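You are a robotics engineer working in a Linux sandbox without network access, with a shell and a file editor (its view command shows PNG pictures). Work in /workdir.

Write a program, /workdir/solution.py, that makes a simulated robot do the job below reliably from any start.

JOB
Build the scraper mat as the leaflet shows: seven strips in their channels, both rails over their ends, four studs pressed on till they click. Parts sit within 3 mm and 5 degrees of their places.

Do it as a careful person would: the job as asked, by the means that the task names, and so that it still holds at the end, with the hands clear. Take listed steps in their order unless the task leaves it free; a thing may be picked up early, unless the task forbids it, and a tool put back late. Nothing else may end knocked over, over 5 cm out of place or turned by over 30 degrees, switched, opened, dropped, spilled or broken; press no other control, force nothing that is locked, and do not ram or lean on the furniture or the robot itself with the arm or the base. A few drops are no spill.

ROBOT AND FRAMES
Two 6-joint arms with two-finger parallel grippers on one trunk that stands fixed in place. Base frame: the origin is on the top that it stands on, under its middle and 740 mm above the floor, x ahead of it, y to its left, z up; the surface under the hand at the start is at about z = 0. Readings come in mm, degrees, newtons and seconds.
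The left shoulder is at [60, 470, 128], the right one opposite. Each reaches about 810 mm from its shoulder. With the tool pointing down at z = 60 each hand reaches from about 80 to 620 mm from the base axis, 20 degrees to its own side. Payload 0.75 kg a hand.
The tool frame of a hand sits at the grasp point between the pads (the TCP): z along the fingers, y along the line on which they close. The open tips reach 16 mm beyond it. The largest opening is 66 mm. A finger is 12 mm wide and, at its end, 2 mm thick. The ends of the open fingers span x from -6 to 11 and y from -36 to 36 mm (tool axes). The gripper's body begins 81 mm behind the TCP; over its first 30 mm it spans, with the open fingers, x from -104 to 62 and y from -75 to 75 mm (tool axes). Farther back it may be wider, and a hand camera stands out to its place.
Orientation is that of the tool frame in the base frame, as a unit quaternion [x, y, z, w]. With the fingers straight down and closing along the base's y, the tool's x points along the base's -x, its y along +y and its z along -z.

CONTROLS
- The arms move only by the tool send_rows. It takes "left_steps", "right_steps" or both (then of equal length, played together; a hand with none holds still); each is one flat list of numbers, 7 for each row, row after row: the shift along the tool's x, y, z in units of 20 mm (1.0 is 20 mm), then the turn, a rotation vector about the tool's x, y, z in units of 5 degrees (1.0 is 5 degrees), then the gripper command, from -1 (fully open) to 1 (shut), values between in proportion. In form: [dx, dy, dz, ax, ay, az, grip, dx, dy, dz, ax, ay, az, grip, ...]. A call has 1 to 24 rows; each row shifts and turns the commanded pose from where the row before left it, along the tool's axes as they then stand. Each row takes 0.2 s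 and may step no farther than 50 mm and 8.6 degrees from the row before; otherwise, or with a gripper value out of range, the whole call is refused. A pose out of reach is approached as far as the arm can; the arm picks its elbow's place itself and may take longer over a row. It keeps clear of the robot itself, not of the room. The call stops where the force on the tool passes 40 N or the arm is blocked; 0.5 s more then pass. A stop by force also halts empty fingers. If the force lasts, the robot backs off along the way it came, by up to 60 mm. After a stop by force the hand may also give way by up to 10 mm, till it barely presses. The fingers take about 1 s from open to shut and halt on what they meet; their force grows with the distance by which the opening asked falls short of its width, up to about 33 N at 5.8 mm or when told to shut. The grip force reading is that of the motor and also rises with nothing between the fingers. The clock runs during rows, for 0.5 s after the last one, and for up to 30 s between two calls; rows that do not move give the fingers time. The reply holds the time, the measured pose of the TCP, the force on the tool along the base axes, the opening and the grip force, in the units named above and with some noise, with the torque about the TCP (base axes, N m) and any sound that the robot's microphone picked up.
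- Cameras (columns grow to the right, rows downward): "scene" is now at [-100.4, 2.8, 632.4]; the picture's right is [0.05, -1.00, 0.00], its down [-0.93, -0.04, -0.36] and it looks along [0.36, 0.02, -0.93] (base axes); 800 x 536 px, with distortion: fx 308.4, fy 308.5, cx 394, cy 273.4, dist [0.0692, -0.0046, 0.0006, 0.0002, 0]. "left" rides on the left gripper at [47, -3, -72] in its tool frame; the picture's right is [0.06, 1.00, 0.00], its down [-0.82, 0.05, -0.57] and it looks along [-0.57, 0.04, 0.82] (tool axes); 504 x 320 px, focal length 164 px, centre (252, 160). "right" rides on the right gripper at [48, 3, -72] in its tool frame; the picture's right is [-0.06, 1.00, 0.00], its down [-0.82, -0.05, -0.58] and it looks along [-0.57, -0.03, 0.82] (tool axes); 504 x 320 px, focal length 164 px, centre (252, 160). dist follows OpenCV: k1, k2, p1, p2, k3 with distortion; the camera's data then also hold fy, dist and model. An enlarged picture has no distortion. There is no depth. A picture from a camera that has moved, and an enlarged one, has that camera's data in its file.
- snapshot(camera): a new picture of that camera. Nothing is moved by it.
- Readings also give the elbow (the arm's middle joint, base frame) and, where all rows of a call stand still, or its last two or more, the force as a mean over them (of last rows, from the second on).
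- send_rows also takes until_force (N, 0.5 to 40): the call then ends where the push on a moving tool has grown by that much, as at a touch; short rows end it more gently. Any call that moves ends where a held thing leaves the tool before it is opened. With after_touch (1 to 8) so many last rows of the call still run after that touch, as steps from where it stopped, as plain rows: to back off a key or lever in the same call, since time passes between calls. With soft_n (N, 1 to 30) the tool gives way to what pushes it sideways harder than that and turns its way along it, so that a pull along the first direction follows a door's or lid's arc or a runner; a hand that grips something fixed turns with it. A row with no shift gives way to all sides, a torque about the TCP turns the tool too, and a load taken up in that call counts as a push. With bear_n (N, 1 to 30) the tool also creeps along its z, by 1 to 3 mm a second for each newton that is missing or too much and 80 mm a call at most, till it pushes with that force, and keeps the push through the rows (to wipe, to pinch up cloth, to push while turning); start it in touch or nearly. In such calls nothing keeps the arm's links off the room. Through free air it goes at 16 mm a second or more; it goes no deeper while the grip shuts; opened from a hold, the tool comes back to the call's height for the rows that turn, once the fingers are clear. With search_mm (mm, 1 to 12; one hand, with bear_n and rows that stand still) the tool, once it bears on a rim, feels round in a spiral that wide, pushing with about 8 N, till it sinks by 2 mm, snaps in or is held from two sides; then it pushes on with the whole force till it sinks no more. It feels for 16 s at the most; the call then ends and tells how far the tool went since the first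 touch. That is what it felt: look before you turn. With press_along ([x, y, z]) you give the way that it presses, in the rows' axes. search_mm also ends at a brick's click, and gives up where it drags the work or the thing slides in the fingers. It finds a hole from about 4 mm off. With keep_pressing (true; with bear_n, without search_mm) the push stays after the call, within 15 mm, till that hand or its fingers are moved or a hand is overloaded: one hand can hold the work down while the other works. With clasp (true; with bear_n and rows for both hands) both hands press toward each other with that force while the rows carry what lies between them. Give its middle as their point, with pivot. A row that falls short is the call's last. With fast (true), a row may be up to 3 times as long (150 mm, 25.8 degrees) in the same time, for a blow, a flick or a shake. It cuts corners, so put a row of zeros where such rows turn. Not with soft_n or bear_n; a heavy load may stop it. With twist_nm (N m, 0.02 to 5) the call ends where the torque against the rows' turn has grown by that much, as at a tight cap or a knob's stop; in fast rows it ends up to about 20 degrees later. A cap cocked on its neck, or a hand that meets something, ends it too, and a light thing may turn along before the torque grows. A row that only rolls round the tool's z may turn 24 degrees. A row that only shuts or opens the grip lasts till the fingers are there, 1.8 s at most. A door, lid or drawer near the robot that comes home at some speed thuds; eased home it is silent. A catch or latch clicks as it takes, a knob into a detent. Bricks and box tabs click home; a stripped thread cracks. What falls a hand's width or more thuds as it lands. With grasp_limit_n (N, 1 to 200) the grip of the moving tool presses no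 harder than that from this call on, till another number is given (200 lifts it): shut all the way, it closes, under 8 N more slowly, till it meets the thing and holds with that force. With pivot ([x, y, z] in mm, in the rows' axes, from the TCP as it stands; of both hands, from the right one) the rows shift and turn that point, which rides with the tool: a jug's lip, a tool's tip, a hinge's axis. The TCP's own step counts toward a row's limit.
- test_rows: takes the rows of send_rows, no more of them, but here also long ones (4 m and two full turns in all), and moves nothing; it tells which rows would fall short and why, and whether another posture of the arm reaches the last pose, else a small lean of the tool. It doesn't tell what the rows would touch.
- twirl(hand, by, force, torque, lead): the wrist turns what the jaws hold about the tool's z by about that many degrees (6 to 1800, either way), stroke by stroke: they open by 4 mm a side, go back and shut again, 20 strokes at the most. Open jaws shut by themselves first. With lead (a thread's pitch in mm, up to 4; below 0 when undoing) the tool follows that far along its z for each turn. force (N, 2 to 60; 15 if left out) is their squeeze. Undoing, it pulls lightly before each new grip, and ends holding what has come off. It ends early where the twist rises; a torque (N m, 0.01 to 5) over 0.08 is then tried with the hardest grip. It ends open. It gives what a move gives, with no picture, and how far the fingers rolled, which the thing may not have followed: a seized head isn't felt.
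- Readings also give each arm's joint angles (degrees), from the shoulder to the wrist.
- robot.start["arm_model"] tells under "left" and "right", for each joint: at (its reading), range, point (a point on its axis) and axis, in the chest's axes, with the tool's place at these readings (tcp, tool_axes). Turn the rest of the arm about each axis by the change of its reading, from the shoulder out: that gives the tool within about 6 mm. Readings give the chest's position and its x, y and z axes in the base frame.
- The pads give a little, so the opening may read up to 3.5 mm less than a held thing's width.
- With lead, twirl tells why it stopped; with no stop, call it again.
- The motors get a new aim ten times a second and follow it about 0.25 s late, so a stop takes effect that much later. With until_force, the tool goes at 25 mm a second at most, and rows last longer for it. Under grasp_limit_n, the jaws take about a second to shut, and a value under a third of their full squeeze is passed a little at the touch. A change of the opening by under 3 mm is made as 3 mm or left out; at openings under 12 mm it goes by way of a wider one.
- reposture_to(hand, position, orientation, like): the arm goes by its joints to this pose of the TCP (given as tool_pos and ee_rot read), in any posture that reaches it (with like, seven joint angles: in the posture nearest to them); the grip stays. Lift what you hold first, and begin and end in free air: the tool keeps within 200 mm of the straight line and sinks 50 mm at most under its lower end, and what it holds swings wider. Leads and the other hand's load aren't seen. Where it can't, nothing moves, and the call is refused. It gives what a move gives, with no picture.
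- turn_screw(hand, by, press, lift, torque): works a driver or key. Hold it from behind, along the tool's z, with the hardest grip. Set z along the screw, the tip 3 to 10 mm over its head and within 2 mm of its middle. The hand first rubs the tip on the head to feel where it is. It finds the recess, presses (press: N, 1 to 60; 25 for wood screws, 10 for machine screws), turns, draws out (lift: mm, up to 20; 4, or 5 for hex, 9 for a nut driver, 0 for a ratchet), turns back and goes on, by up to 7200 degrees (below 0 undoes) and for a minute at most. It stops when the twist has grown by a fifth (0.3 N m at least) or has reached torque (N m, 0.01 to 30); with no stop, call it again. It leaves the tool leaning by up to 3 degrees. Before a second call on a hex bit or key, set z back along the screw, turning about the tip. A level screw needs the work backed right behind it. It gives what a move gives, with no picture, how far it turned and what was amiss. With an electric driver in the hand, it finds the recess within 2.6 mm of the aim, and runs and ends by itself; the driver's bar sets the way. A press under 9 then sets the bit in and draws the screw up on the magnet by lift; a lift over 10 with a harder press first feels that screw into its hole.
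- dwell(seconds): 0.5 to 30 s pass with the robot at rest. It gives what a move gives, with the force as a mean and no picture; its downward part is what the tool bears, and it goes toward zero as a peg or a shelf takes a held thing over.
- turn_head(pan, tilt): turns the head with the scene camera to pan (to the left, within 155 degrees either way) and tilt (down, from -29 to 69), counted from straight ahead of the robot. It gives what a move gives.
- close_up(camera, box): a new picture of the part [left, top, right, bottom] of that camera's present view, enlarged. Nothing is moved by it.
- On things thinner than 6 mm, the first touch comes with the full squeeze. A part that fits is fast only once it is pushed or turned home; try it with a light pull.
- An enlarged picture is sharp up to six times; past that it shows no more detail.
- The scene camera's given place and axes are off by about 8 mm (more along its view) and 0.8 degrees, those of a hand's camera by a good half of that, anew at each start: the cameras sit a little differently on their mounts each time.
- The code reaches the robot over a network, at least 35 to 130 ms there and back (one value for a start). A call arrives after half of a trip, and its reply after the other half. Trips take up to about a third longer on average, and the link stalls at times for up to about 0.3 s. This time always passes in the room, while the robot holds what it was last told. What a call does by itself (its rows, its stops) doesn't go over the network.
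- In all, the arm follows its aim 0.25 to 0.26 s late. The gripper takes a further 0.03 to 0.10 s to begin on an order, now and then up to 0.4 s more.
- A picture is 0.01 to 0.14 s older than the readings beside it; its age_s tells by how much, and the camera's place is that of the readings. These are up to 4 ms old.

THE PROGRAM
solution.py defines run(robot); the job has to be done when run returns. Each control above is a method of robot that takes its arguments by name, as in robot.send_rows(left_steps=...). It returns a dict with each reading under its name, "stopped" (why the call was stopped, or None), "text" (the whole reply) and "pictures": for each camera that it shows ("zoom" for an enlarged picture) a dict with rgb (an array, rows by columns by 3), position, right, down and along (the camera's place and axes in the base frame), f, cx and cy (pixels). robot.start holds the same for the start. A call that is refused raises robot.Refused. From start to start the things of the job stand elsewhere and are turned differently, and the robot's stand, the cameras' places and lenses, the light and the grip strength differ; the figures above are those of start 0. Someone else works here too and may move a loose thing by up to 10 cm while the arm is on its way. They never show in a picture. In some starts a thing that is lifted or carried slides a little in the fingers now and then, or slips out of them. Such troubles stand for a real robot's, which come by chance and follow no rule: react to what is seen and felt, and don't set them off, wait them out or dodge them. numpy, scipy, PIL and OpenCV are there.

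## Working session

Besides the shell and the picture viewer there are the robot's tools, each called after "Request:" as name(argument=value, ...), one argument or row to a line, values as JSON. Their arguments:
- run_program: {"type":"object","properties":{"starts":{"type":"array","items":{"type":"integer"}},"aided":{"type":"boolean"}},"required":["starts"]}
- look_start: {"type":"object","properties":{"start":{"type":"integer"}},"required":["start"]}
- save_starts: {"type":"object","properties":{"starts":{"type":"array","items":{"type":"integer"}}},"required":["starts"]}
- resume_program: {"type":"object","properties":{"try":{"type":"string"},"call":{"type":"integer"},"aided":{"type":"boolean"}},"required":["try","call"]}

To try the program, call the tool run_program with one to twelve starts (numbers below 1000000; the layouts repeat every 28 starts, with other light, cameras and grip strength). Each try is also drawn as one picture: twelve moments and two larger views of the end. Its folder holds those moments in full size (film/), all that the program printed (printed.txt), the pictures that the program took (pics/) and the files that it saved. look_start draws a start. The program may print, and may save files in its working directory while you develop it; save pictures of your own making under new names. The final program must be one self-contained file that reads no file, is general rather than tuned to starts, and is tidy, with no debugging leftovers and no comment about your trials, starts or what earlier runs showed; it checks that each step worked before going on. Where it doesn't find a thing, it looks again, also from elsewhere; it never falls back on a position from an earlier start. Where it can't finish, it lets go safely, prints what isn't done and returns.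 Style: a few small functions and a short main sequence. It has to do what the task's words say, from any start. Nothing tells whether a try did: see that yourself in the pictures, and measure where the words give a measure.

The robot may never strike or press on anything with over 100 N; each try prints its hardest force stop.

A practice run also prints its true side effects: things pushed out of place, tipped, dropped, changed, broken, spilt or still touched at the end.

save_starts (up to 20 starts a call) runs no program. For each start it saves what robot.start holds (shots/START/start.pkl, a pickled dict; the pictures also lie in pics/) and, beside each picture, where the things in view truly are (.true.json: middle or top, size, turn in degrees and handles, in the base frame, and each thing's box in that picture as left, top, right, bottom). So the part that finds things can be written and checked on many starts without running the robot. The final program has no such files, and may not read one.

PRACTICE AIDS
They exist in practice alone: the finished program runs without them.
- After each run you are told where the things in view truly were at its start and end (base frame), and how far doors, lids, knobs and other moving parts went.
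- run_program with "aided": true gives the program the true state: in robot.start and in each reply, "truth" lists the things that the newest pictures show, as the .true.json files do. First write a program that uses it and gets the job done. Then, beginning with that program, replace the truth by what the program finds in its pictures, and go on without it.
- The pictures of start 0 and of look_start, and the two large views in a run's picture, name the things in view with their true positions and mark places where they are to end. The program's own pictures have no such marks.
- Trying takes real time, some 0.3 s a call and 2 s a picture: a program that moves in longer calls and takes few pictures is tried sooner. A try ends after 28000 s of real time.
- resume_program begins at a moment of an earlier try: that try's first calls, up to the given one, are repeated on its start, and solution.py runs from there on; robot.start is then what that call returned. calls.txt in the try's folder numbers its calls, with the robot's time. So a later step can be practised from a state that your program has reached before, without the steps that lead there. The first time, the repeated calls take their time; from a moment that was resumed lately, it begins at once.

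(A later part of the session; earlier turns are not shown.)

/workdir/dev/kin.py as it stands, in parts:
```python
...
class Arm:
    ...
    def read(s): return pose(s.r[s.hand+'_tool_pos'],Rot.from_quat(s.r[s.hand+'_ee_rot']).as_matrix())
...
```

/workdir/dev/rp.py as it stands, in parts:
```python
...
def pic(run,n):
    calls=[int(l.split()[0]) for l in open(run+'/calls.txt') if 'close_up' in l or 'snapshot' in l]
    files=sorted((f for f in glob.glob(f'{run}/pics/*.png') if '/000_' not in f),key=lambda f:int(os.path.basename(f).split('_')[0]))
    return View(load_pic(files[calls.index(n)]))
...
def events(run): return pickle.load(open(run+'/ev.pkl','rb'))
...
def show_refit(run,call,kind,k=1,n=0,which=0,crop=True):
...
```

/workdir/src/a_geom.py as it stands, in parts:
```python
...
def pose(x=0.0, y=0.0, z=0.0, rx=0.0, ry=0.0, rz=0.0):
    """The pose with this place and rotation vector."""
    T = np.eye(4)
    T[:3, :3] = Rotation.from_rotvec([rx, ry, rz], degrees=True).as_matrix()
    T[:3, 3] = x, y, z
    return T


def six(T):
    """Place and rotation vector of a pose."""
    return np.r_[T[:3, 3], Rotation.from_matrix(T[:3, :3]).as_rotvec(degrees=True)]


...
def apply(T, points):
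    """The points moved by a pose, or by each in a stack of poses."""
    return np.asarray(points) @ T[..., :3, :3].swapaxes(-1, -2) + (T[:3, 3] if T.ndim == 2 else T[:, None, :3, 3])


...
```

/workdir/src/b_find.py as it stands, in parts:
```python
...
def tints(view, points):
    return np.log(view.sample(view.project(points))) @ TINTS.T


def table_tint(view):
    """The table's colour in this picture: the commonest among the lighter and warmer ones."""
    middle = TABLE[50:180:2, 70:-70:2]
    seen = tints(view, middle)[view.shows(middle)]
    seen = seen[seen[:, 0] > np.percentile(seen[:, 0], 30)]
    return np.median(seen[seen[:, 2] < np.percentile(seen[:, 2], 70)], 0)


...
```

Request:
run_program(
  starts=[224,226,227,231,233,235,238,240,243,244,247,249],
)

```text
start 224: the program ran to its end; ended at 782 s after 595 calls; force stops 0; side effects: none; picture: runs/022_start224/film.png
truly, at the start (base frame, mm): grey felt strip middle [260.0, -206.0, 11.0], turned -95.0 degrees; black brush strip middle [333.0, 242.0, 11.0], turned -92.0 degrees; red felt strip middle [254.0, 373.0, 11.0], turned -91.0 degrees; green felt strip middle [249.0, -296.0, 11.0], turned -86.0 degrees; red felt strip middle [189.0, -147.0, 11.0], turned 95.0 degrees; black brush strip middle [290.0, 415.0, 11.0], turned -90.0 degrees; grey felt strip middle [393.0, 316.0, 11.0], turned 95.0 degrees; locking rail middle [402.0, 476.0, 4.0], turned 1.0 degrees; locking rail middle [318.0, -382.0, 4.0], turned 179.0 degrees; yellow press stud middle [447.0, -157.0, 6.0], turned -105.0 degrees; yellow press stud middle [511.0, -267.0, 6.0], turned -166.0 degrees; yellow press stud middle [-4.0, -198.0, 6.0], turned 75.0 degrees; yellow press stud middle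 [453.0, -252.0, 6.0], turned -100.0 degrees; rubber mat bed middle [295.0, 50.0, 14.0], turned -90.0 degrees; leaflet middle [579.0, 50.0, 133.0], turned -90.0 degrees
truly, at the end (base frame, mm): grey felt strip middle [295.0, -57.0, 16.0], turned -90.0 degrees; black brush strip middle [295.0, -21.0, 16.0], turned -90.0 degrees; red felt strip middle [295.0, 87.0, 16.0], turned -90.0 degrees; green felt strip middle [295.0, 51.0, 16.0], turned 90.0 degrees; red felt strip middle [294.0, 15.0, 16.0], turned 90.0 degrees; black brush strip middle [294.0, 123.0, 16.0], turned -90.0 degrees; grey felt strip middle [294.0, 159.0, 16.0], turned 90.0 degrees; locking rail middle [403.0, 52.0, 16.0], turned -90.0 degrees; locking rail middle [187.0, 51.0, 16.0], turned -90.0 degrees; yellow press stud middle [187.0, -87.0, 26.0], turned -118.0 degrees; yellow press stud middle [187.0, 189.0, 26.0], turned -43.0 degrees; yellow press stud middle [403.0, 189.0, 26.0], turned 103.0 degrees; yellow press stud middle [403.0, -87.0, 26.0], turned -43.0 degrees
green: the part doesn't show in the fingers
grey: it is no longer there
The mat is built.

start 226: the program ran to its end; ended at 838 s after 635 calls; force stops 0; side effects: none; picture: runs/022_start226/film.png
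truly, at the start (base frame, mm): grey felt strip middle [311.0, -154.0, 11.0], turned -96.0 degrees; black brush strip middle [337.0, 301.0, 11.0], turned -92.0 degrees; red felt strip middle [443.0, 417.0, 11.0], turned -91.0 degrees; green felt strip middle [343.0, -212.0, 11.0], turned -88.0 degrees; red felt strip middle [323.0, -83.0, 11.0], turned -89.0 degrees; black brush strip middle [320.0, 505.0, 11.0], turned -89.0 degrees; grey felt strip middle [259.0, 353.0, 11.0], turned -91.0 degrees; locking rail middle [364.0, 601.0, 4.0], turned -14.0 degrees; locking rail middle [379.0, -330.0, 4.0], turned 178.0 degrees; yellow press stud middle [358.0, -269.0, 6.0], turned -121.0 degrees; yellow press stud middle [537.0, -198.0, 6.0], turned 10.0 degrees; yellow press stud middle [461.0, -160.0, 6.0], turned 55.0 degrees; yellow press stud middle [164.0, -159.0, 6.0], turned 114.0 degrees; rubber mat bed middle [345.0, 100.0, 14.0], turned -90.0 degrees; leaflet middle [595.0, 123.0, 133.0], turned -91.0 degrees
truly, at the end (base frame, mm): grey felt strip middle [345.0, -6.0, 16.0], turned -90.0 degrees; black brush strip middle [345.0, 30.0, 16.0], turned -90.0 degrees; red felt strip middle [346.0, 138.0, 16.0], turned -90.0 degrees; green felt strip middle [347.0, 102.0, 16.0], turned 90.0 degrees; red felt strip middle [346.0, 66.0, 16.0], turned 90.0 degrees; black brush strip middle [346.0, 174.0, 16.0], turned -90.0 degrees; grey felt strip middle [346.0, 210.0, 16.0], turned -90.0 degrees; locking rail middle [455.0, 102.0, 16.0], turned -90.0 degrees; locking rail middle [238.0, 103.0, 16.0], turned -90.0 degrees; yellow press stud middle [238.0, 240.0, 26.0], turned -29.0 degrees; yellow press stud middle [454.0, -36.0, 26.0], turned 40.0 degrees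; yellow press stud middle [238.0, -36.0, 26.0], turned 118.0 degrees; yellow press stud middle [454.0, 240.0, 26.0], turned 176.0 degrees
rail: stopped in row 14 (left hand): the held thing left the tool; the commanded pose is now the measured one
The mat is built.

start 227: the program ran to its end; ended at 764 s after 588 calls; force stops 0; side effects: none; picture: runs/022_start227/film.png
truly, at the start (base frame, mm): grey felt strip middle [332.0, -203.0, 11.0], turned -93.0 degrees; black brush strip middle [228.0, 233.0, 11.0], turned -90.0 degrees; red felt strip middle [315.0, 358.0, 11.0], turned -89.0 degrees; green felt strip middle [340.0, -260.0, 11.0], turned -90.0 degrees; red felt strip middle [281.0, -138.0, 11.0], turned -86.0 degrees; black brush strip middle [362.0, 414.0, 11.0], turned -89.0 degrees; grey felt strip middle [413.0, 303.0, 11.0], turned -86.0 degrees; locking rail middle [365.0, 544.0, 4.0], turned -146.0 degrees; locking rail middle [445.0, -325.0, 4.0], turned -2.0 degrees; yellow press stud middle [573.0, -241.0, 6.0], turned -2.0 degrees; yellow press stud middle [88.0, -231.0, 6.0], turned -138.0 degrees; yellow press stud middle [176.0, -392.0, 6.0], turned -156.0 degrees; yellow press stud middle [503.0, -20.0, 6.0], turned 161.0 degrees; rubber mat bed middle [345.0, 50.0, 14.0], turned -90.0 degrees; leaflet middle [629.0, 50.0, 133.0], turned -90.0 degrees
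truly, at the end (base frame, mm): grey felt strip middle [344.0, -57.0, 16.0], turned -90.0 degrees; black brush strip middle [344.0, -21.0, 16.0], turned 90.0 degrees; red felt strip middle [344.0, 87.0, 16.0], turned -90.0 degrees; green felt strip middle [345.0, 51.0, 16.0], turned 90.0 degrees; red felt strip middle [344.0, 15.0, 16.0], turned 90.0 degrees; black brush strip middle [344.0, 124.0, 16.0], turned -90.0 degrees; grey felt strip middle [344.0, 159.0, 16.0], turned -90.0 degrees; locking rail middle [453.0, 51.0, 16.0], turned 90.0 degrees; locking rail middle [236.0, 51.0, 16.0], turned 90.0 degrees; yellow press stud middle [453.0, -87.0, 26.0], turned -10.0 degrees; yellow press stud middle [453.0, 189.0, 26.0], turned 131.0 degrees; yellow press stud middle [237.0, 189.0, 26.0], turned -158.0 degrees; yellow press stud middle [237.0, -87.0, 26.0], turned -172.0 degrees
brush: it is no longer there
The mat is built.

start 231: the program ran to its end; ended at 25 s after 45 calls; force stops 0; side effects: none; picture: runs/022_start231/film.png
truly, at the start (base frame, mm): grey felt strip middle [322.0, -149.0, 11.0], turned -93.0 degrees; black brush strip middle [301.0, 285.0, 11.0], turned -87.0 degrees; red felt strip middle [357.0, 415.0, 11.0], turned -89.0 degrees; green felt strip middle [486.0, -200.0, 11.0], turned 179.0 degrees; red felt strip middle [340.0, -100.0, 11.0], turned -90.0 degrees; black brush strip middle [383.0, 475.0, 11.0], turned -97.0 degrees; grey felt strip middle [457.0, 360.0, 11.0], turned -84.0 degrees; locking rail middle [299.0, 585.0, 4.0], turned -14.0 degrees; locking rail middle [432.0, -437.0, 4.0], turned -28.0 degrees; yellow press stud middle [246.0, -210.0, 6.0], turned -14.0 degrees; yellow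 press stud middle [152.0, -11.0, 6.0], turned 83.0 degrees; yellow press stud middle [166.0, -212.0, 6.0], turned -6.0 degrees; yellow press stud middle [320.0, -215.0, 6.0], turned 13.0 degrees; rubber mat bed middle [345.0, 100.0, 14.0], turned -90.0 degrees; leaflet middle [622.0, 87.0, 133.0], turned -89.0 degrees
truly, at the end (base frame, mm): grey felt strip middle [322.0, -149.0, 11.0], turned -93.0 degrees; black brush strip middle [301.0, 285.0, 11.0], turned -87.0 degrees; red felt strip middle [357.0, 415.0, 11.0], turned -89.0 degrees; green felt strip middle [486.0, -200.0, 11.0], turned 179.0 degrees; red felt strip middle [340.0, -100.0, 11.0], turned -90.0 degrees; black brush strip middle [383.0, 475.0, 11.0], turned -97.0 degrees; grey felt strip middle [457.0, 360.0, 11.0], turned -84.0 degrees; locking rail middle [299.0, 585.0, 4.0], turned -14.0 degrees; locking rail middle [432.0, -437.0, 4.0], turned -28.0 degrees; yellow press stud middle [246.0, -210.0, 6.0], turned -14.0 degrees; yellow press stud middle [152.0, -11.0, 6.0], turned 83.0 degrees; yellow press stud middle [166.0, -212.0, 6.0], turned -6.0 degrees; yellow press stud middle [320.0, -215.0, 6.0], turned 13.0 degrees
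the bed isn't to be seen
Not done: green, red, red, brush, brush, grey, grey, rail, rail, stud, stud, stud, stud

start 233: the program ran to its end; ended at 796 s after 633 calls; force stops 0; side effects: none; picture: runs/022_start233/film.png
truly, at the start (base frame, mm): grey felt strip middle [317.0, -251.0, 11.0], turned -87.0 degrees; black brush strip middle [355.0, 180.0, 11.0], turned -88.0 degrees; red felt strip middle [379.0, 309.0, 11.0], turned -87.0 degrees; green felt strip middle [168.0, -318.0, 11.0], turned -90.0 degrees; red felt strip middle [331.0, -184.0, 11.0], turned -91.0 degrees; black brush strip middle [359.0, 376.0, 11.0], turned -84.0 degrees; grey felt strip middle [335.0, 244.0, 11.0], turned -88.0 degrees; locking rail middle [332.0, 491.0, 4.0], turned 23.0 degrees; locking rail middle [470.0, -427.0, 4.0], turned -39.0 degrees; yellow press stud middle [40.0, -89.0, 6.0], turned -104.0 degrees; yellow press stud middle [613.0, -207.0, 6.0], turned 170.0 degrees; yellow press stud middle [604.0, -262.0, 6.0], turned 102.0 degrees; yellow press stud middle [135.0, -270.0, 6.0], turned -160.0 degrees
truly, at the end (base frame, mm): grey felt strip middle [344.0, -109.0, 16.0], turned -90.0 degrees; black brush strip middle [344.0, -73.0, 16.0], turned 90.0 degrees; red felt strip middle [345.0, 35.0, 16.0], turned -90.0 degrees; green felt strip middle [345.0, -1.0, 16.0], turned 90.0 degrees; red felt strip middle [344.0, -37.0, 16.0], turned -90.0 degrees; black brush strip middle [344.0, 71.0, 16.0], turned -90.0 degrees; grey felt strip middle [344.0, 107.0, 16.0], turned -90.0 degrees; locking rail middle [452.0, -1.0, 16.0], turned 90.0 degrees; locking rail middle [236.0, 0.0, 16.0], turned 90.0 degrees; yellow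 press stud middle [452.0, -139.0, 26.0], turned -54.0 degrees; yellow press stud middle [236.0, -139.0, 26.0], turned -9.0 degrees; yellow press stud middle [237.0, 137.0, 26.0], turned 130.0 degrees; yellow press stud middle [453.0, 137.0, 26.0], turned -121.0 degrees
stud: the grasp has missed
The mat is built.

start 235: the program ran to its end; ended at 749 s after 587 calls; force stops 0; side effects: none; picture: runs/022_start235/film.png
truly, at the start (base frame, mm): grey felt strip middle [329.0, -141.0, 11.0], turned -89.0 degrees; black brush strip middle [354.0, 284.0, 11.0], turned -90.0 degrees; red felt strip middle [286.0, 390.0, 11.0], turned -87.0 degrees; green felt strip middle [370.0, -204.0, 11.0], turned -88.0 degrees; red felt strip middle [340.0, -100.0, 11.0], turned -90.0 degrees; black brush strip middle [424.0, 455.0, 11.0], turned -88.0 degrees; grey felt strip middle [395.0, 341.0, 11.0], turned 92.0 degrees; locking rail middle [325.0, 562.0, 4.0], turned 160.0 degrees; locking rail middle [481.0, -369.0, 4.0], turned 173.0 degrees; yellow press stud middle [284.0, -259.0, 6.0], turned -142.0 degrees; yellow press stud middle [131.0, -162.0, 6.0], turned -101.0 degrees; yellow press stud middle [556.0, -185.0, 6.0], turned 148.0 degrees; yellow press stud middle [504.0, 12.0, 6.0], turned -173.0 degrees; rubber mat bed middle [345.0, 100.0, 14.0], turned -90.0 degrees; leaflet middle [629.0, 100.0, 133.0], turned -90.0 degrees
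truly, at the end (base frame, mm): grey felt strip middle [345.0, -7.0, 16.0], turned -90.0 degrees; black brush strip middle [345.0, 30.0, 16.0], turned -90.0 degrees; red felt strip middle [345.0, 137.0, 16.0], turned -90.0 degrees; green felt strip middle [346.0, 101.0, 16.0], turned 90.0 degrees; red felt strip middle [345.0, 66.0, 16.0], turned 90.0 degrees; black brush strip middle [345.0, 173.0, 16.0], turned -90.0 degrees; grey felt strip middle [345.0, 210.0, 16.0], turned 90.0 degrees; locking rail middle [453.0, 102.0, 16.0], turned 90.0 degrees; locking rail middle [237.0, 101.0, 16.0], turned -90.0 degrees; yellow press stud middle [237.0, 239.0, 26.0], turned -173.0 degrees; yellow press stud middle [453.0, 239.0, 26.0], turned -42.0 degrees; yellow press stud middle [453.0, -37.0, 26.0], turned 150.0 degrees; yellow press stud middle [237.0, -37.0, 26.0], turned 159.0 degrees
green: it is no longer there
The mat is built.

start 238: the program ran to its end; ended at 786 s after 609 calls; force stops 0; side effects: none; picture: runs/022_start238/film.png
truly, at the start (base frame, mm): grey felt strip middle [340.0, -155.0, 11.0], turned -90.0 degrees; black brush strip middle [296.0, 308.0, 11.0], turned -98.0 degrees; red felt strip middle [412.0, 512.0, 11.0], turned 89.0 degrees; green felt strip middle [172.0, -157.0, 11.0], turned -6.0 degrees; red felt strip middle [500.0, -66.0, 11.0], turned -179.0 degrees; black brush strip middle [318.0, 468.0, 11.0], turned -88.0 degrees; grey felt strip middle [275.0, 378.0, 11.0], turned -94.0 degrees; locking rail middle [258.0, 575.0, 4.0], turned 177.0 degrees; locking rail middle [360.0, -349.0, 4.0], turned -170.0 degrees; yellow press stud middle [419.0, -96.0, 6.0], turned -145.0 degrees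; yellow press stud middle [565.0, -212.0, 6.0], turned -8.0 degrees; yellow press stud middle [266.0, -94.0, 6.0], turned -179.0 degrees; yellow press stud middle [327.0, -244.0, 6.0], turned -100.0 degrees; rubber mat bed middle [345.0, 100.0, 14.0], turned -90.0 degrees; leaflet middle [626.0, 105.0, 133.0], turned -90.0 degrees
truly, at the end (base frame, mm): grey felt strip middle [344.0, -5.0, 16.0], turned -90.0 degrees; black brush strip middle [344.0, 31.0, 16.0], turned -90.0 degrees; red felt strip middle [344.0, 139.0, 16.0], turned 90.0 degrees; green felt strip middle [345.0, 103.0, 16.0], turned 90.0 degrees; red felt strip middle [344.0, 67.0, 16.0], turned -90.0 degrees; black brush strip middle [344.0, 175.0, 16.0], turned -90.0 degrees; grey felt strip middle [344.0, 211.0, 16.0], turned -90.0 degrees; locking rail middle [452.0, 104.0, 16.0], turned 90.0 degrees; locking rail middle [236.0, 102.0, 16.0], turned -90.0 degrees; yellow press stud middle [236.0, 241.0, 26.0], turned -85.0 degrees; yellow press stud middle [237.0, -35.0, 26.0], turned 22.0 degrees; yellow press stud middle [452.0, 241.0, 26.0], turned -148.0 degrees; yellow press stud middle [453.0, -35.0, 26.0], turned -20.0 degrees
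stud: the hand's camera doesn't show what it should
The mat is built.

start 240: the program ran to its end; ended at 754 s after 599 calls; force stops 0; side effects: none; picture: runs/022_start240/film.png
truly, at the start (base frame, mm): grey felt strip middle [329.0, -162.0, 11.0], turned -97.0 degrees; black brush strip middle [273.0, 287.0, 11.0], turned 87.0 degrees; red felt strip middle [419.0, 414.0, 11.0], turned 85.0 degrees; green felt strip middle [524.0, -263.0, 11.0], turned 102.0 degrees; red felt strip middle [338.0, -87.0, 11.0], turned -91.0 degrees; black brush strip middle [340.0, 465.0, 11.0], turned -90.0 degrees; grey felt strip middle [421.0, 348.0, 11.0], turned -94.0 degrees; locking rail middle [349.0, 554.0, 4.0], turned 169.0 degrees; locking rail middle [147.0, -94.0, 4.0], turned 102.0 degrees; yellow press stud middle [473.0, -144.0, 6.0], turned 80.0 degrees; yellow press stud middle [318.0, -240.0, 6.0], turned -80.0 degrees; yellow press stud middle [558.0, -175.0, 6.0], turned -91.0 degrees; yellow press stud middle [225.0, -309.0, 6.0], turned -40.0 degrees; rubber mat bed middle [345.0, 100.0, 14.0], turned -90.0 degrees; leaflet middle [617.0, 81.0, 133.0], turned -89.0 degrees
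truly, at the end (base frame, mm): grey felt strip middle [344.0, -7.0, 16.0], turned -90.0 degrees; black brush strip middle [344.0, 30.0, 16.0], turned 90.0 degrees; red felt strip middle [344.0, 137.0, 16.0], turned 90.0 degrees; green felt strip middle [346.0, 102.0, 16.0], turned -90.0 degrees; red felt strip middle [345.0, 66.0, 16.0], turned 90.0 degrees; black brush strip middle [344.0, 173.0, 16.0], turned -90.0 degrees; grey felt strip middle [344.0, 210.0, 16.0], turned -90.0 degrees; locking rail middle [237.0, 101.0, 16.0], turned 90.0 degrees; locking rail middle [453.0, 102.0, 16.0], turned 90.0 degrees; yellow press stud middle [453.0, -36.0, 26.0], turned 79.0 degrees; yellow press stud middle [237.0, 240.0, 26.0], turned 8.0 degrees; yellow press stud middle [237.0, -36.0, 26.0], turned 112.0 degrees; yellow press stud middle [453.0, 240.0, 26.0], turned 16.0 degrees
The mat is built.

start 243: the program ran to its end; ended at 769 s after 603 calls; force stops 0; side effects: none; picture: runs/022_start243/film.png
truly, at the start (base frame, mm): grey felt strip middle [515.0, -323.0, 11.0], turned -85.0 degrees; black brush strip middle [356.0, 277.0, 11.0], turned -89.0 degrees; red felt strip middle [365.0, 519.0, 11.0], turned 92.0 degrees; green felt strip middle [306.0, -548.0, 11.0], turned -120.0 degrees; red felt strip middle [362.0, -193.0, 11.0], turned -96.0 degrees; black brush strip middle [260.0, 337.0, 11.0], turned -90.0 degrees; grey felt strip middle [338.0, 204.0, 11.0], turned -92.0 degrees; locking rail middle [391.0, 413.0, 4.0], turned -2.0 degrees; locking rail middle [377.0, -417.0, 4.0], turned 1.0 degrees; yellow press stud middle [380.0, -264.0, 6.0], turned -72.0 degrees; yellow press stud middle [148.0, -174.0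, 6.0], turned 51.0 degrees; yellow press stud middle [576.0, -179.0, 6.0], turned -90.0 degrees; yellow press stud middle [182.0, -120.0, 6.0], turned 134.0 degrees; rubber mat bed middle [345.0, 0.0, 14.0], turned -90.0 degrees; leaflet middle [600.0, 83.0, 133.0], turned -90.0 degrees
truly, at the end (base frame, mm): grey felt strip middle [344.0, -109.0, 16.0], turned -90.0 degrees; black brush strip middle [344.0, -73.0, 16.0], turned 90.0 degrees; red felt strip middle [344.0, 36.0, 16.0], turned 90.0 degrees; green felt strip middle [345.0, 0.0, 16.0], turned -90.0 degrees; red felt strip middle [344.0, -36.0, 16.0], turned -90.0 degrees; black brush strip middle [344.0, 72.0, 16.0], turned -90.0 degrees; grey felt strip middle [344.0, 108.0, 16.0], turned -90.0 degrees; locking rail middle [237.0, -1.0, 16.0], turned -90.0 degrees; locking rail middle [453.0, -1.0, 16.0], turned -90.0 degrees; yellow press stud middle [237.0, 138.0, 26.0], turned -70.0 degrees; yellow press stud middle [453.0, -138.0, 26.0], turned 47.0 degrees; yellow press stud middle [237.0, -138.0, 26.0], turned 87.0 degrees; yellow press stud middle [453.0, 138.0, 26.0], turned 164.0 degrees
grey: the part doesn't show in the fingers
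The mat is built.

start 244: the program ran to its end; ended at 705 s after 565 calls; force stops 0; side effects: none; picture: runs/022_start244/film.png
truly, at the start (base frame, mm): grey felt strip middle [303.0, -159.0, 11.0], turned -86.0 degrees; black brush strip middle [239.0, 285.0, 11.0], turned -91.0 degrees; red felt strip middle [286.0, 409.0, 11.0], turned -83.0 degrees; green felt strip middle [332.0, -227.0, 11.0], turned -89.0 degrees; red felt strip middle [166.0, -106.0, 11.0], turned -93.0 degrees; black brush strip middle [290.0, 465.0, 11.0], turned -90.0 degrees; grey felt strip middle [250.0, 350.0, 11.0], turned -87.0 degrees; locking rail middle [398.0, 602.0, 4.0], turned 145.0 degrees; locking rail middle [402.0, -311.0, 4.0], turned 180.0 degrees; yellow press stud middle [103.0, -20.0, 6.0], turned 87.0 degrees; yellow press stud middle [437.0, -91.0, 6.0], turned 8.0 degrees; yellow press stud middle [96.0, -251.0, 6.0], turned -143.0 degrees; yellow press stud middle [214.0, -273.0, 6.0], turned 153.0 degrees; rubber mat bed middle [295.0, 100.0, 14.0], turned -90.0 degrees; leaflet middle [572.0, 122.0, 133.0], turned -90.0 degrees
truly, at the end (base frame, mm): grey felt strip middle [295.0, -6.0, 16.0], turned -90.0 degrees; black brush strip middle [295.0, 31.0, 16.0], turned -90.0 degrees; red felt strip middle [295.0, 138.0, 16.0], turned -90.0 degrees; green felt strip middle [296.0, 102.0, 16.0], turned 90.0 degrees; red felt strip middle [295.0, 66.0, 16.0], turned -90.0 degrees; black brush strip middle [295.0, 174.0, 16.0], turned -90.0 degrees; grey felt strip middle [295.0, 210.0, 16.0], turned -90.0 degrees; locking rail middle [404.0, 102.0, 16.0], turned 90.0 degrees; locking rail middle [187.0, 103.0, 16.0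], turned -90.0 degrees; yellow press stud middle [404.0, 240.0, 26.0], turned 25.0 degrees; yellow press stud middle [187.0, -36.0, 26.0], turned 12.0 degrees; yellow press stud middle [403.0, -36.0, 26.0], turned 155.0 degrees; yellow press stud middle [188.0, 240.0, 26.0], turned 159.0 degrees
red: the part doesn't show in the fingers
The mat is built.

start 247: the program ran to its end; ended at 771 s after 585 calls; force stops 0; side effects: none; picture: runs/022_start247/film.png
truly, at the start (base frame, mm): grey felt strip middle [340.0, -155.0, 11.0], turned -90.0 degrees; black brush strip middle [236.0, 306.0, 11.0], turned -94.0 degrees; red felt strip middle [328.0, 397.0, 11.0], turned 92.0 degrees; green felt strip middle [609.0, -272.0, 11.0], turned -36.0 degrees; red felt strip middle [382.0, -96.0, 11.0], turned -83.0 degrees; black brush strip middle [408.0, 467.0, 11.0], turned -78.0 degrees; grey felt strip middle [340.0, 355.0, 11.0], turned -90.0 degrees; locking rail middle [409.0, 626.0, 4.0], turned 32.0 degrees; locking rail middle [108.0, -169.0, 4.0], turned -92.0 degrees; yellow press stud middle [187.0, -26.0, 6.0], turned 30.0 degrees; yellow press stud middle [361.0, -223.0, 6.0], turned 129.0 degrees; yellow press stud middle [329.0, -381.0, 6.0], turned 159.0 degrees; yellow press stud middle [353.0, -296.0, 6.0], turned 65.0 degrees; rubber mat bed middle [345.0, 100.0, 14.0], turned -90.0 degrees; leaflet middle [602.0, 163.0, 133.0], turned -88.0 degrees
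truly, at the end (base frame, mm): grey felt strip middle [344.0, -6.0, 16.0], turned -90.0 degrees; black brush strip middle [344.0, 30.0, 16.0], turned -90.0 degrees; red felt strip middle [344.0, 138.0, 16.0], turned 90.0 degrees; green felt strip middle [345.0, 102.0, 16.0], turned 90.0 degrees; red felt strip middle [344.0, 65.0, 16.0], turned 90.0 degrees; black brush strip middle [344.0, 174.0, 16.0], turned -90.0 degrees; grey felt strip middle [344.0, 210.0, 16.0], turned -90.0 degrees; locking rail middle [453.0, 102.0, 16.0], turned -90.0 degrees; locking rail middle [237.0, 101.0, 16.0], turned -90.0 degrees; yellow press stud middle [452.0, 240.0, 26.0], turned -28.0 degrees; yellow press stud middle [453.0, -36.0, 26.0], turned 165.0 degrees; yellow press stud middle [237.0, -36.0, 26.0], turned -169.0 degrees; yellow press stud middle [236.0, 240.0, 26.0], turned 157.0 degrees
The mat is built.

start 249: the program ran to its end; ended at 741 s after 548 calls; force stops 0; side effects: none; picture: runs/022_start249/film.png
truly, at the start (base frame, mm): grey felt strip middle [330.0, -240.0, 11.0], turned -90.0 degrees; black brush strip middle [307.0, 188.0, 11.0], turned -88.0 degrees; red felt strip middle [246.0, 302.0, 11.0], turned 89.0 degrees; green felt strip middle [349.0, -324.0, 11.0], turned 87.0 degrees; red felt strip middle [341.0, -191.0, 11.0], turned -93.0 degrees; black brush strip middle [443.0, 374.0, 11.0], turned -92.0 degrees; grey felt strip middle [328.0, 249.0, 11.0], turned -94.0 degrees; locking rail middle [313.0, 477.0, 4.0], turned -15.0 degrees; locking rail middle [483.0, -413.0, 4.0], turned -8.0 degrees; yellow press stud middle [182.0, -320.0, 6.0], turned 115.0 degrees; yellow press stud middle [503.0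, -136.0, 6.0], turned 92.0 degrees; yellow press stud middle [555.0, -270.0, 6.0], turned -93.0 degrees; yellow press stud middle [620.0, -290.0, 6.0], turned -135.0 degrees; rubber mat bed middle [345.0, 0.0, 14.0], turned -90.0 degrees; leaflet middle [629.0, 0.0, 133.0], turned -90.0 degrees
truly, at the end (base frame, mm): grey felt strip middle [344.0, -109.0, 16.0], turned -90.0 degrees; black brush strip middle [344.0, -73.0, 16.0], turned 90.0 degrees; red felt strip middle [345.0, 35.0, 16.0], turned 90.0 degrees; green felt strip middle [345.0, -1.0, 16.0], turned 90.0 degrees; red felt strip middle [344.0, -37.0, 16.0], turned -90.0 degrees; black brush strip middle [344.0, 71.0, 16.0], turned -90.0 degrees; grey felt strip middle [344.0, 107.0, 16.0], turned -90.0 degrees; locking rail middle [237.0, 0.0, 16.0], turned -90.0 degrees; locking rail middle [453.0, -1.0, 16.0], turned 90.0 degrees; yellow press stud middle [453.0, 137.0, 26.0], turned 174.0 degrees; yellow press stud middle [453.0, -139.0, 26.0], turned 30.0 degrees; yellow press stud middle [237.0, 137.0, 26.0], turned -94.0 degrees; yellow press stud middle [237.0, -139.0, 26.0], turned 43.0 degrees
The mat is built.
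```

```bash
cd /workdir; grep -v "^\[[0-9]*\]   [lr] " runs/022_start231/log.txt | cut -c1-170; python3 - <<'E'
exec(open('/workdir/dev/rp.py').read())
run='runs/022_start231';E=events(run)
ev=[e for e in E if e['what']=='candidates'][0];v=pic(run,ev['view'][0]);print(ev['view'][0],[six(p)[[0,1,5]] for p in ev['found']],table_tint(v))
print(np.median(tints(v,apply(pose(345,100),[list(product(range(-100,100,4),range(-130,130,4),[10]))]))[0],0)-table_tint(v))
r=[e for e in E if e['what']=='refit']
ims=[v.rgb[:,:,::-1].astype(np.uint8)]
if r: ims.append(show_refit(run,r[0]['call'],'bed',n=min(1,len(r)-1),crop=False))
cv2.imwrite('/tmp/m.png',np.hstack([cv2.resize(i,(800,536)) for i in ims]))
E
```

```text
[7] FINGERS left None [-0.9 -4.8  3.6  0.2  0.1  0.8]
[14] FINGERS right None [ 0.6  1.9 -1.8 -0.3 -0.4  0. ]
[18]   refit bed match 0.86 0.42 moved [-5.42 15.32 -0.   -0.    0.   -0.02] at [342.6 115.3  -0.   -0.    0.   -0. ]
[18]   refit bed match 0.85 0.47 moved [-2.99  1.84  4.67  0.    0.69  0.03] at [339.6 117.2   4.7   0.    0.7   0. ]
[19]   refit bed match 0.75 0.46 moved [-1.48 -2.13 -0.   -0.    0.    0.01] at [342.5 157.9  -0.   -0.    0.    0. ]
[19]   refit bed match 0.78 0.60 moved [-3.31 -6.06 13.42 -0.27 -0.34 -0.17] at [339.2 151.8  13.4  -0.3  -0.3  -0.2]
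[20]   refit bed match 0.64 0.41 moved [-5.45 15.42  0.   -0.   -0.   -0.07] at [342.6   3.4   0.   -0.   -0.   -0.1]
[20]   refit bed match 0.59 0.52 moved [ 3.57  4.95  6.69 -0.12  0.05  0.03] at [346.1   8.4   6.7  -0.1   0.1  -0. ]
[21]   refit bed match 0.09 0.29 moved [ 1.59  0.49 -0.    0.   -0.   -0.45] at [  17.5 -516.8   -0.     0.    -0.   -45.4]
[21]   refit bed match 0.17 0.27 moved [3.59 3.96 7.55 0.12 0.13 0.28] at [  22.8 -516.6    7.5    0.2    0.1  -45.2]
[22]   refit bed match 0.19 0.21 moved [ 3.7  -5.75 -0.   -0.   -0.   -0.27] at [ 30.9 489.2  -0.   -0.    0.  -42.3]
[22]   refit bed match 0.19 0.20 moved [-1.46  0.28 -5.39 -0.46  0.18 -0.49] at [ 30.  490.4  -5.4  -0.4   0.3 -42.8]
[26]   refit bed match 0.84 0.43 moved [ 0.82 16.59 -0.    0.    0.   -0.11] at [336.8 116.6  -0.    0.    0.   -0.1]
[26]   refit bed match 0.96 0.51 moved [-3.7  -0.91 11.53 -0.09 -1.33 -0.01] at [333.1 115.7  11.5  -0.1  -1.3  -0.1]
[27]   refit bed match 0.74 0.47 moved [ 0.93 -4.92 -0.    0.    0.   -0.18] at [336.9 155.1  -0.    0.    0.   -0.2]
[27]   refit bed match 0.87 0.56 moved [-4.58 -3.14 12.95 -0.28 -1.08 -0.06] at [332.3 152.   12.9  -0.3  -1.1  -0.2]
[28]   refit bed match 0.63 0.40 moved [-3.42 14.98 -0.   -0.    0.   -0.19] at [336.6   3.   -0.   -0.    0.   -0.2]
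[28]   refit bed match 0.67 0.53 moved [ 0.42  4.95 -1.14 -0.42  0.18 -0.12] at [337.    7.9  -1.1  -0.4   0.2  -0.3]
[29]   refit bed match 0.12 0.24 moved [-0.02 -4.7   0.    0.    0.    0.61] at [  96.2 -524.7    0.     0.     0.     3.6]
[29]   refit bed match 0.18 0.23 moved [-1.86 -3.75  6.04  0.26 -0.08  0.03] at [  94.6 -528.6    6.     0.3   -0.1    3.6]
[30]   refit bed match 0.11 0.18 moved [ 2.04  0.88 -0.   -0.    0.    0.77] at [ 90.1 500.8  -0.   -0.    0.   -2.2]
[30]   refit bed match 0.13 0.19 moved [ 0.86 -4.83 -5.02  0.09 -0.15  0.03] at [ 90.8 495.9  -5.    0.1  -0.1  -2.2]
[31]   refit bed match 0.19 0.19 moved [-4.45  1.61 -0.    0.    0.   -0.39] at [ 39.3 467.7  -0.    0.    0.   23.6]
[31]   refit bed match 0.19 0.22 moved [-2.61  6.16  3.82 -0.02  0.11 -0.15] at [ 34.4 472.3   3.8  -0.    0.1  23.5]
[35]   refit bed match 0.85 0.40 moved [-4.12 15.96  0.   -0.   -0.   -0.03] at [343.9 112.    0.   -0.   -0.   -0. ]
[35]   refit bed match 0.85 0.52 moved [-1.57  2.65  2.56 -0.15  0.16 -0.1 ] at [342.3 114.6   2.6  -0.2   0.2  -0.1]
[36]   refit bed match 0.77 0.47 moved [-0.09 -4.67  0.   -0.   -0.   -0.03] at [343.9 151.3   0.   -0.   -0.   -0. ]
[36]   refit bed match 0.88 0.56 moved [-6.08 -5.06 15.1  -0.45 -1.26 -0.26] at [337.8 146.3  15.1  -0.4  -1.3  -0.3]
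[37]   refit bed match 0.61 0.39 moved [-4.11 18.62  0.    0.   -0.   -0.02] at [343.9  -1.4   0.    0.   -0.   -0. ]
[37]   refit bed match 0.65 0.59 moved [ 5.82  2.64 -8.49 -0.61 -1.49 -0.16] at [349.7   1.3  -8.5  -0.6  -1.5  -0.2]
[38]   refit bed match 0.15 0.22 moved [ 6.23  3.13 -0.   -0.    0.   -0.47] at [ 38.7 490.2  -0.    0.    0.  -42.5]
[38]   refit bed match 0.15 0.22 moved [-0.19  0.6  -1.31  0.07  0.11 -0.1 ] at [ 39.  490.7  -1.3   0.1   0.1 -42.6]
[42]   refit bed match 0.86 0.38 moved [-0.93 16.29 -0.   -0.    0.   -0.04] at [343.1 120.3  -0.   -0.    0.   -0. ]
[42]   refit bed match 0.96 0.49 moved [-4.75 -0.72 12.69 -0.06 -1.18  0.01] at [338.3 119.6  12.7  -0.1  -1.2  -0. ]
[43]   refit bed match 0.80 0.48 moved [-0.99 -7.47 -0.    0.    0.    0.04] at [343.  160.5  -0.    0.    0.    0. ]
[43]   refit bed match 0.86 0.58 moved [-5.45 -4.8  13.81 -0.36 -0.97 -0.27] at [337.6 155.7  13.8  -0.4  -1.   -0.2]
[44]   refit bed match 0.67 0.42 moved [-5.1  16.1   0.   -0.    0.   -0.14] at [342.9   8.1   0.   -0.    0.   -0.1]
[44]   refit bed match 0.65 0.51 moved [ 4.98  5.12  4.55 -0.32  0.03  0.01] at [347.9  13.2   4.6  -0.3   0.   -0.1]
[45]   refit bed match 0.11 0.26 moved [ 4.19  2.1  -0.    0.    0.   -0.84] at [  20.4 -509.5   -0.     0.    -0.   -45.8]
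[45]   refit bed match 0.11 0.25 moved [ 2.6  -0.3  -1.09  0.12 -0.15  0.1 ] at [  22.  -511.6   -1.1    0.1   -0.2  -45.7]
17 [array([348., 100.,   0.]), array([344., 160.,   0.]), array([348., -12.,   0.]), array([  16., -516.,  -45.]), array([ 32., 496., -42.])] [ 5.04  0.1  -0.19]
[-1.2  -0.04  0.17]
```

View /tmp/m.png

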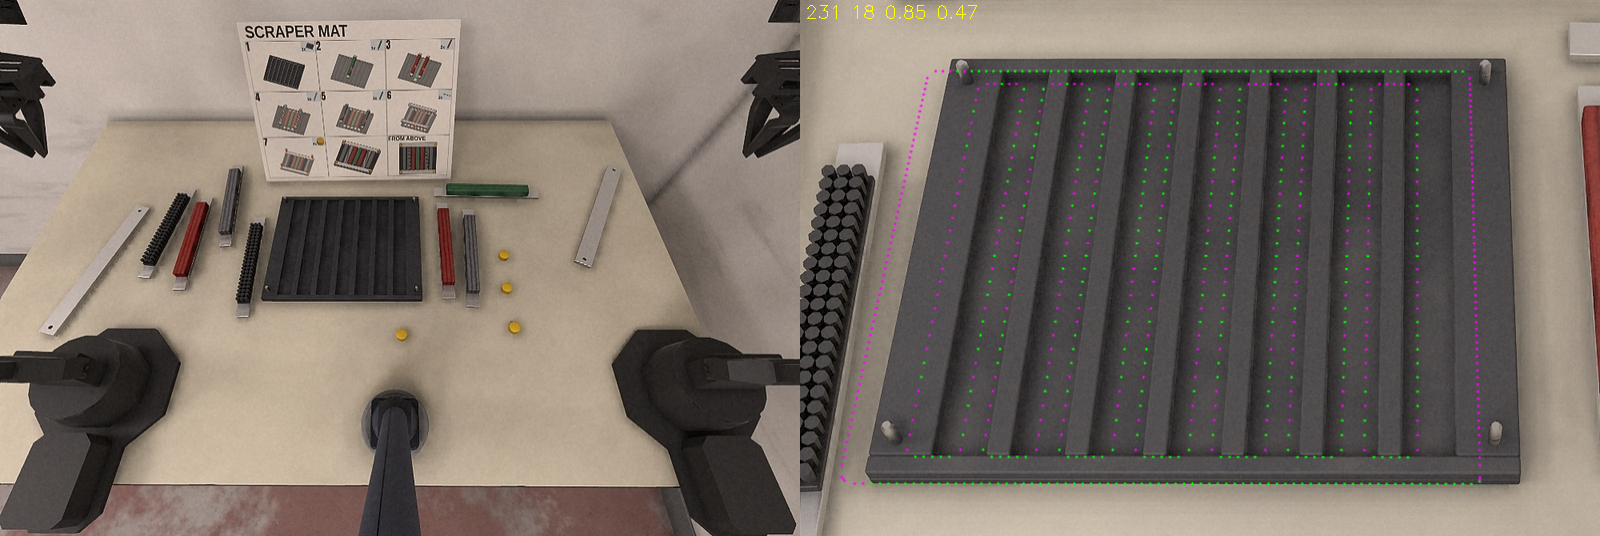

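```bash
cd /workdir && ls && wc -l src/*.py && cat build.sh
```

```text
build.sh
dev
pics
runs
shots
solution.py
src
src_v1
src_v2
src_v3
src_v4
src_v5
src_v6
start0
  324 src/a_geom.py
  201 src/b_find.py
  326 src/c_arm.py
  139 src/d_plan.py
  354 src/e_job.py
 1344 total
# sh build.sh [extra dev files] -> solution.py with the development hook
cat src/a_geom.py src/b_find.py src/c_arm.py src/d_plan.py src/e_job.py dev/hook.py "$@" > solution.py
```

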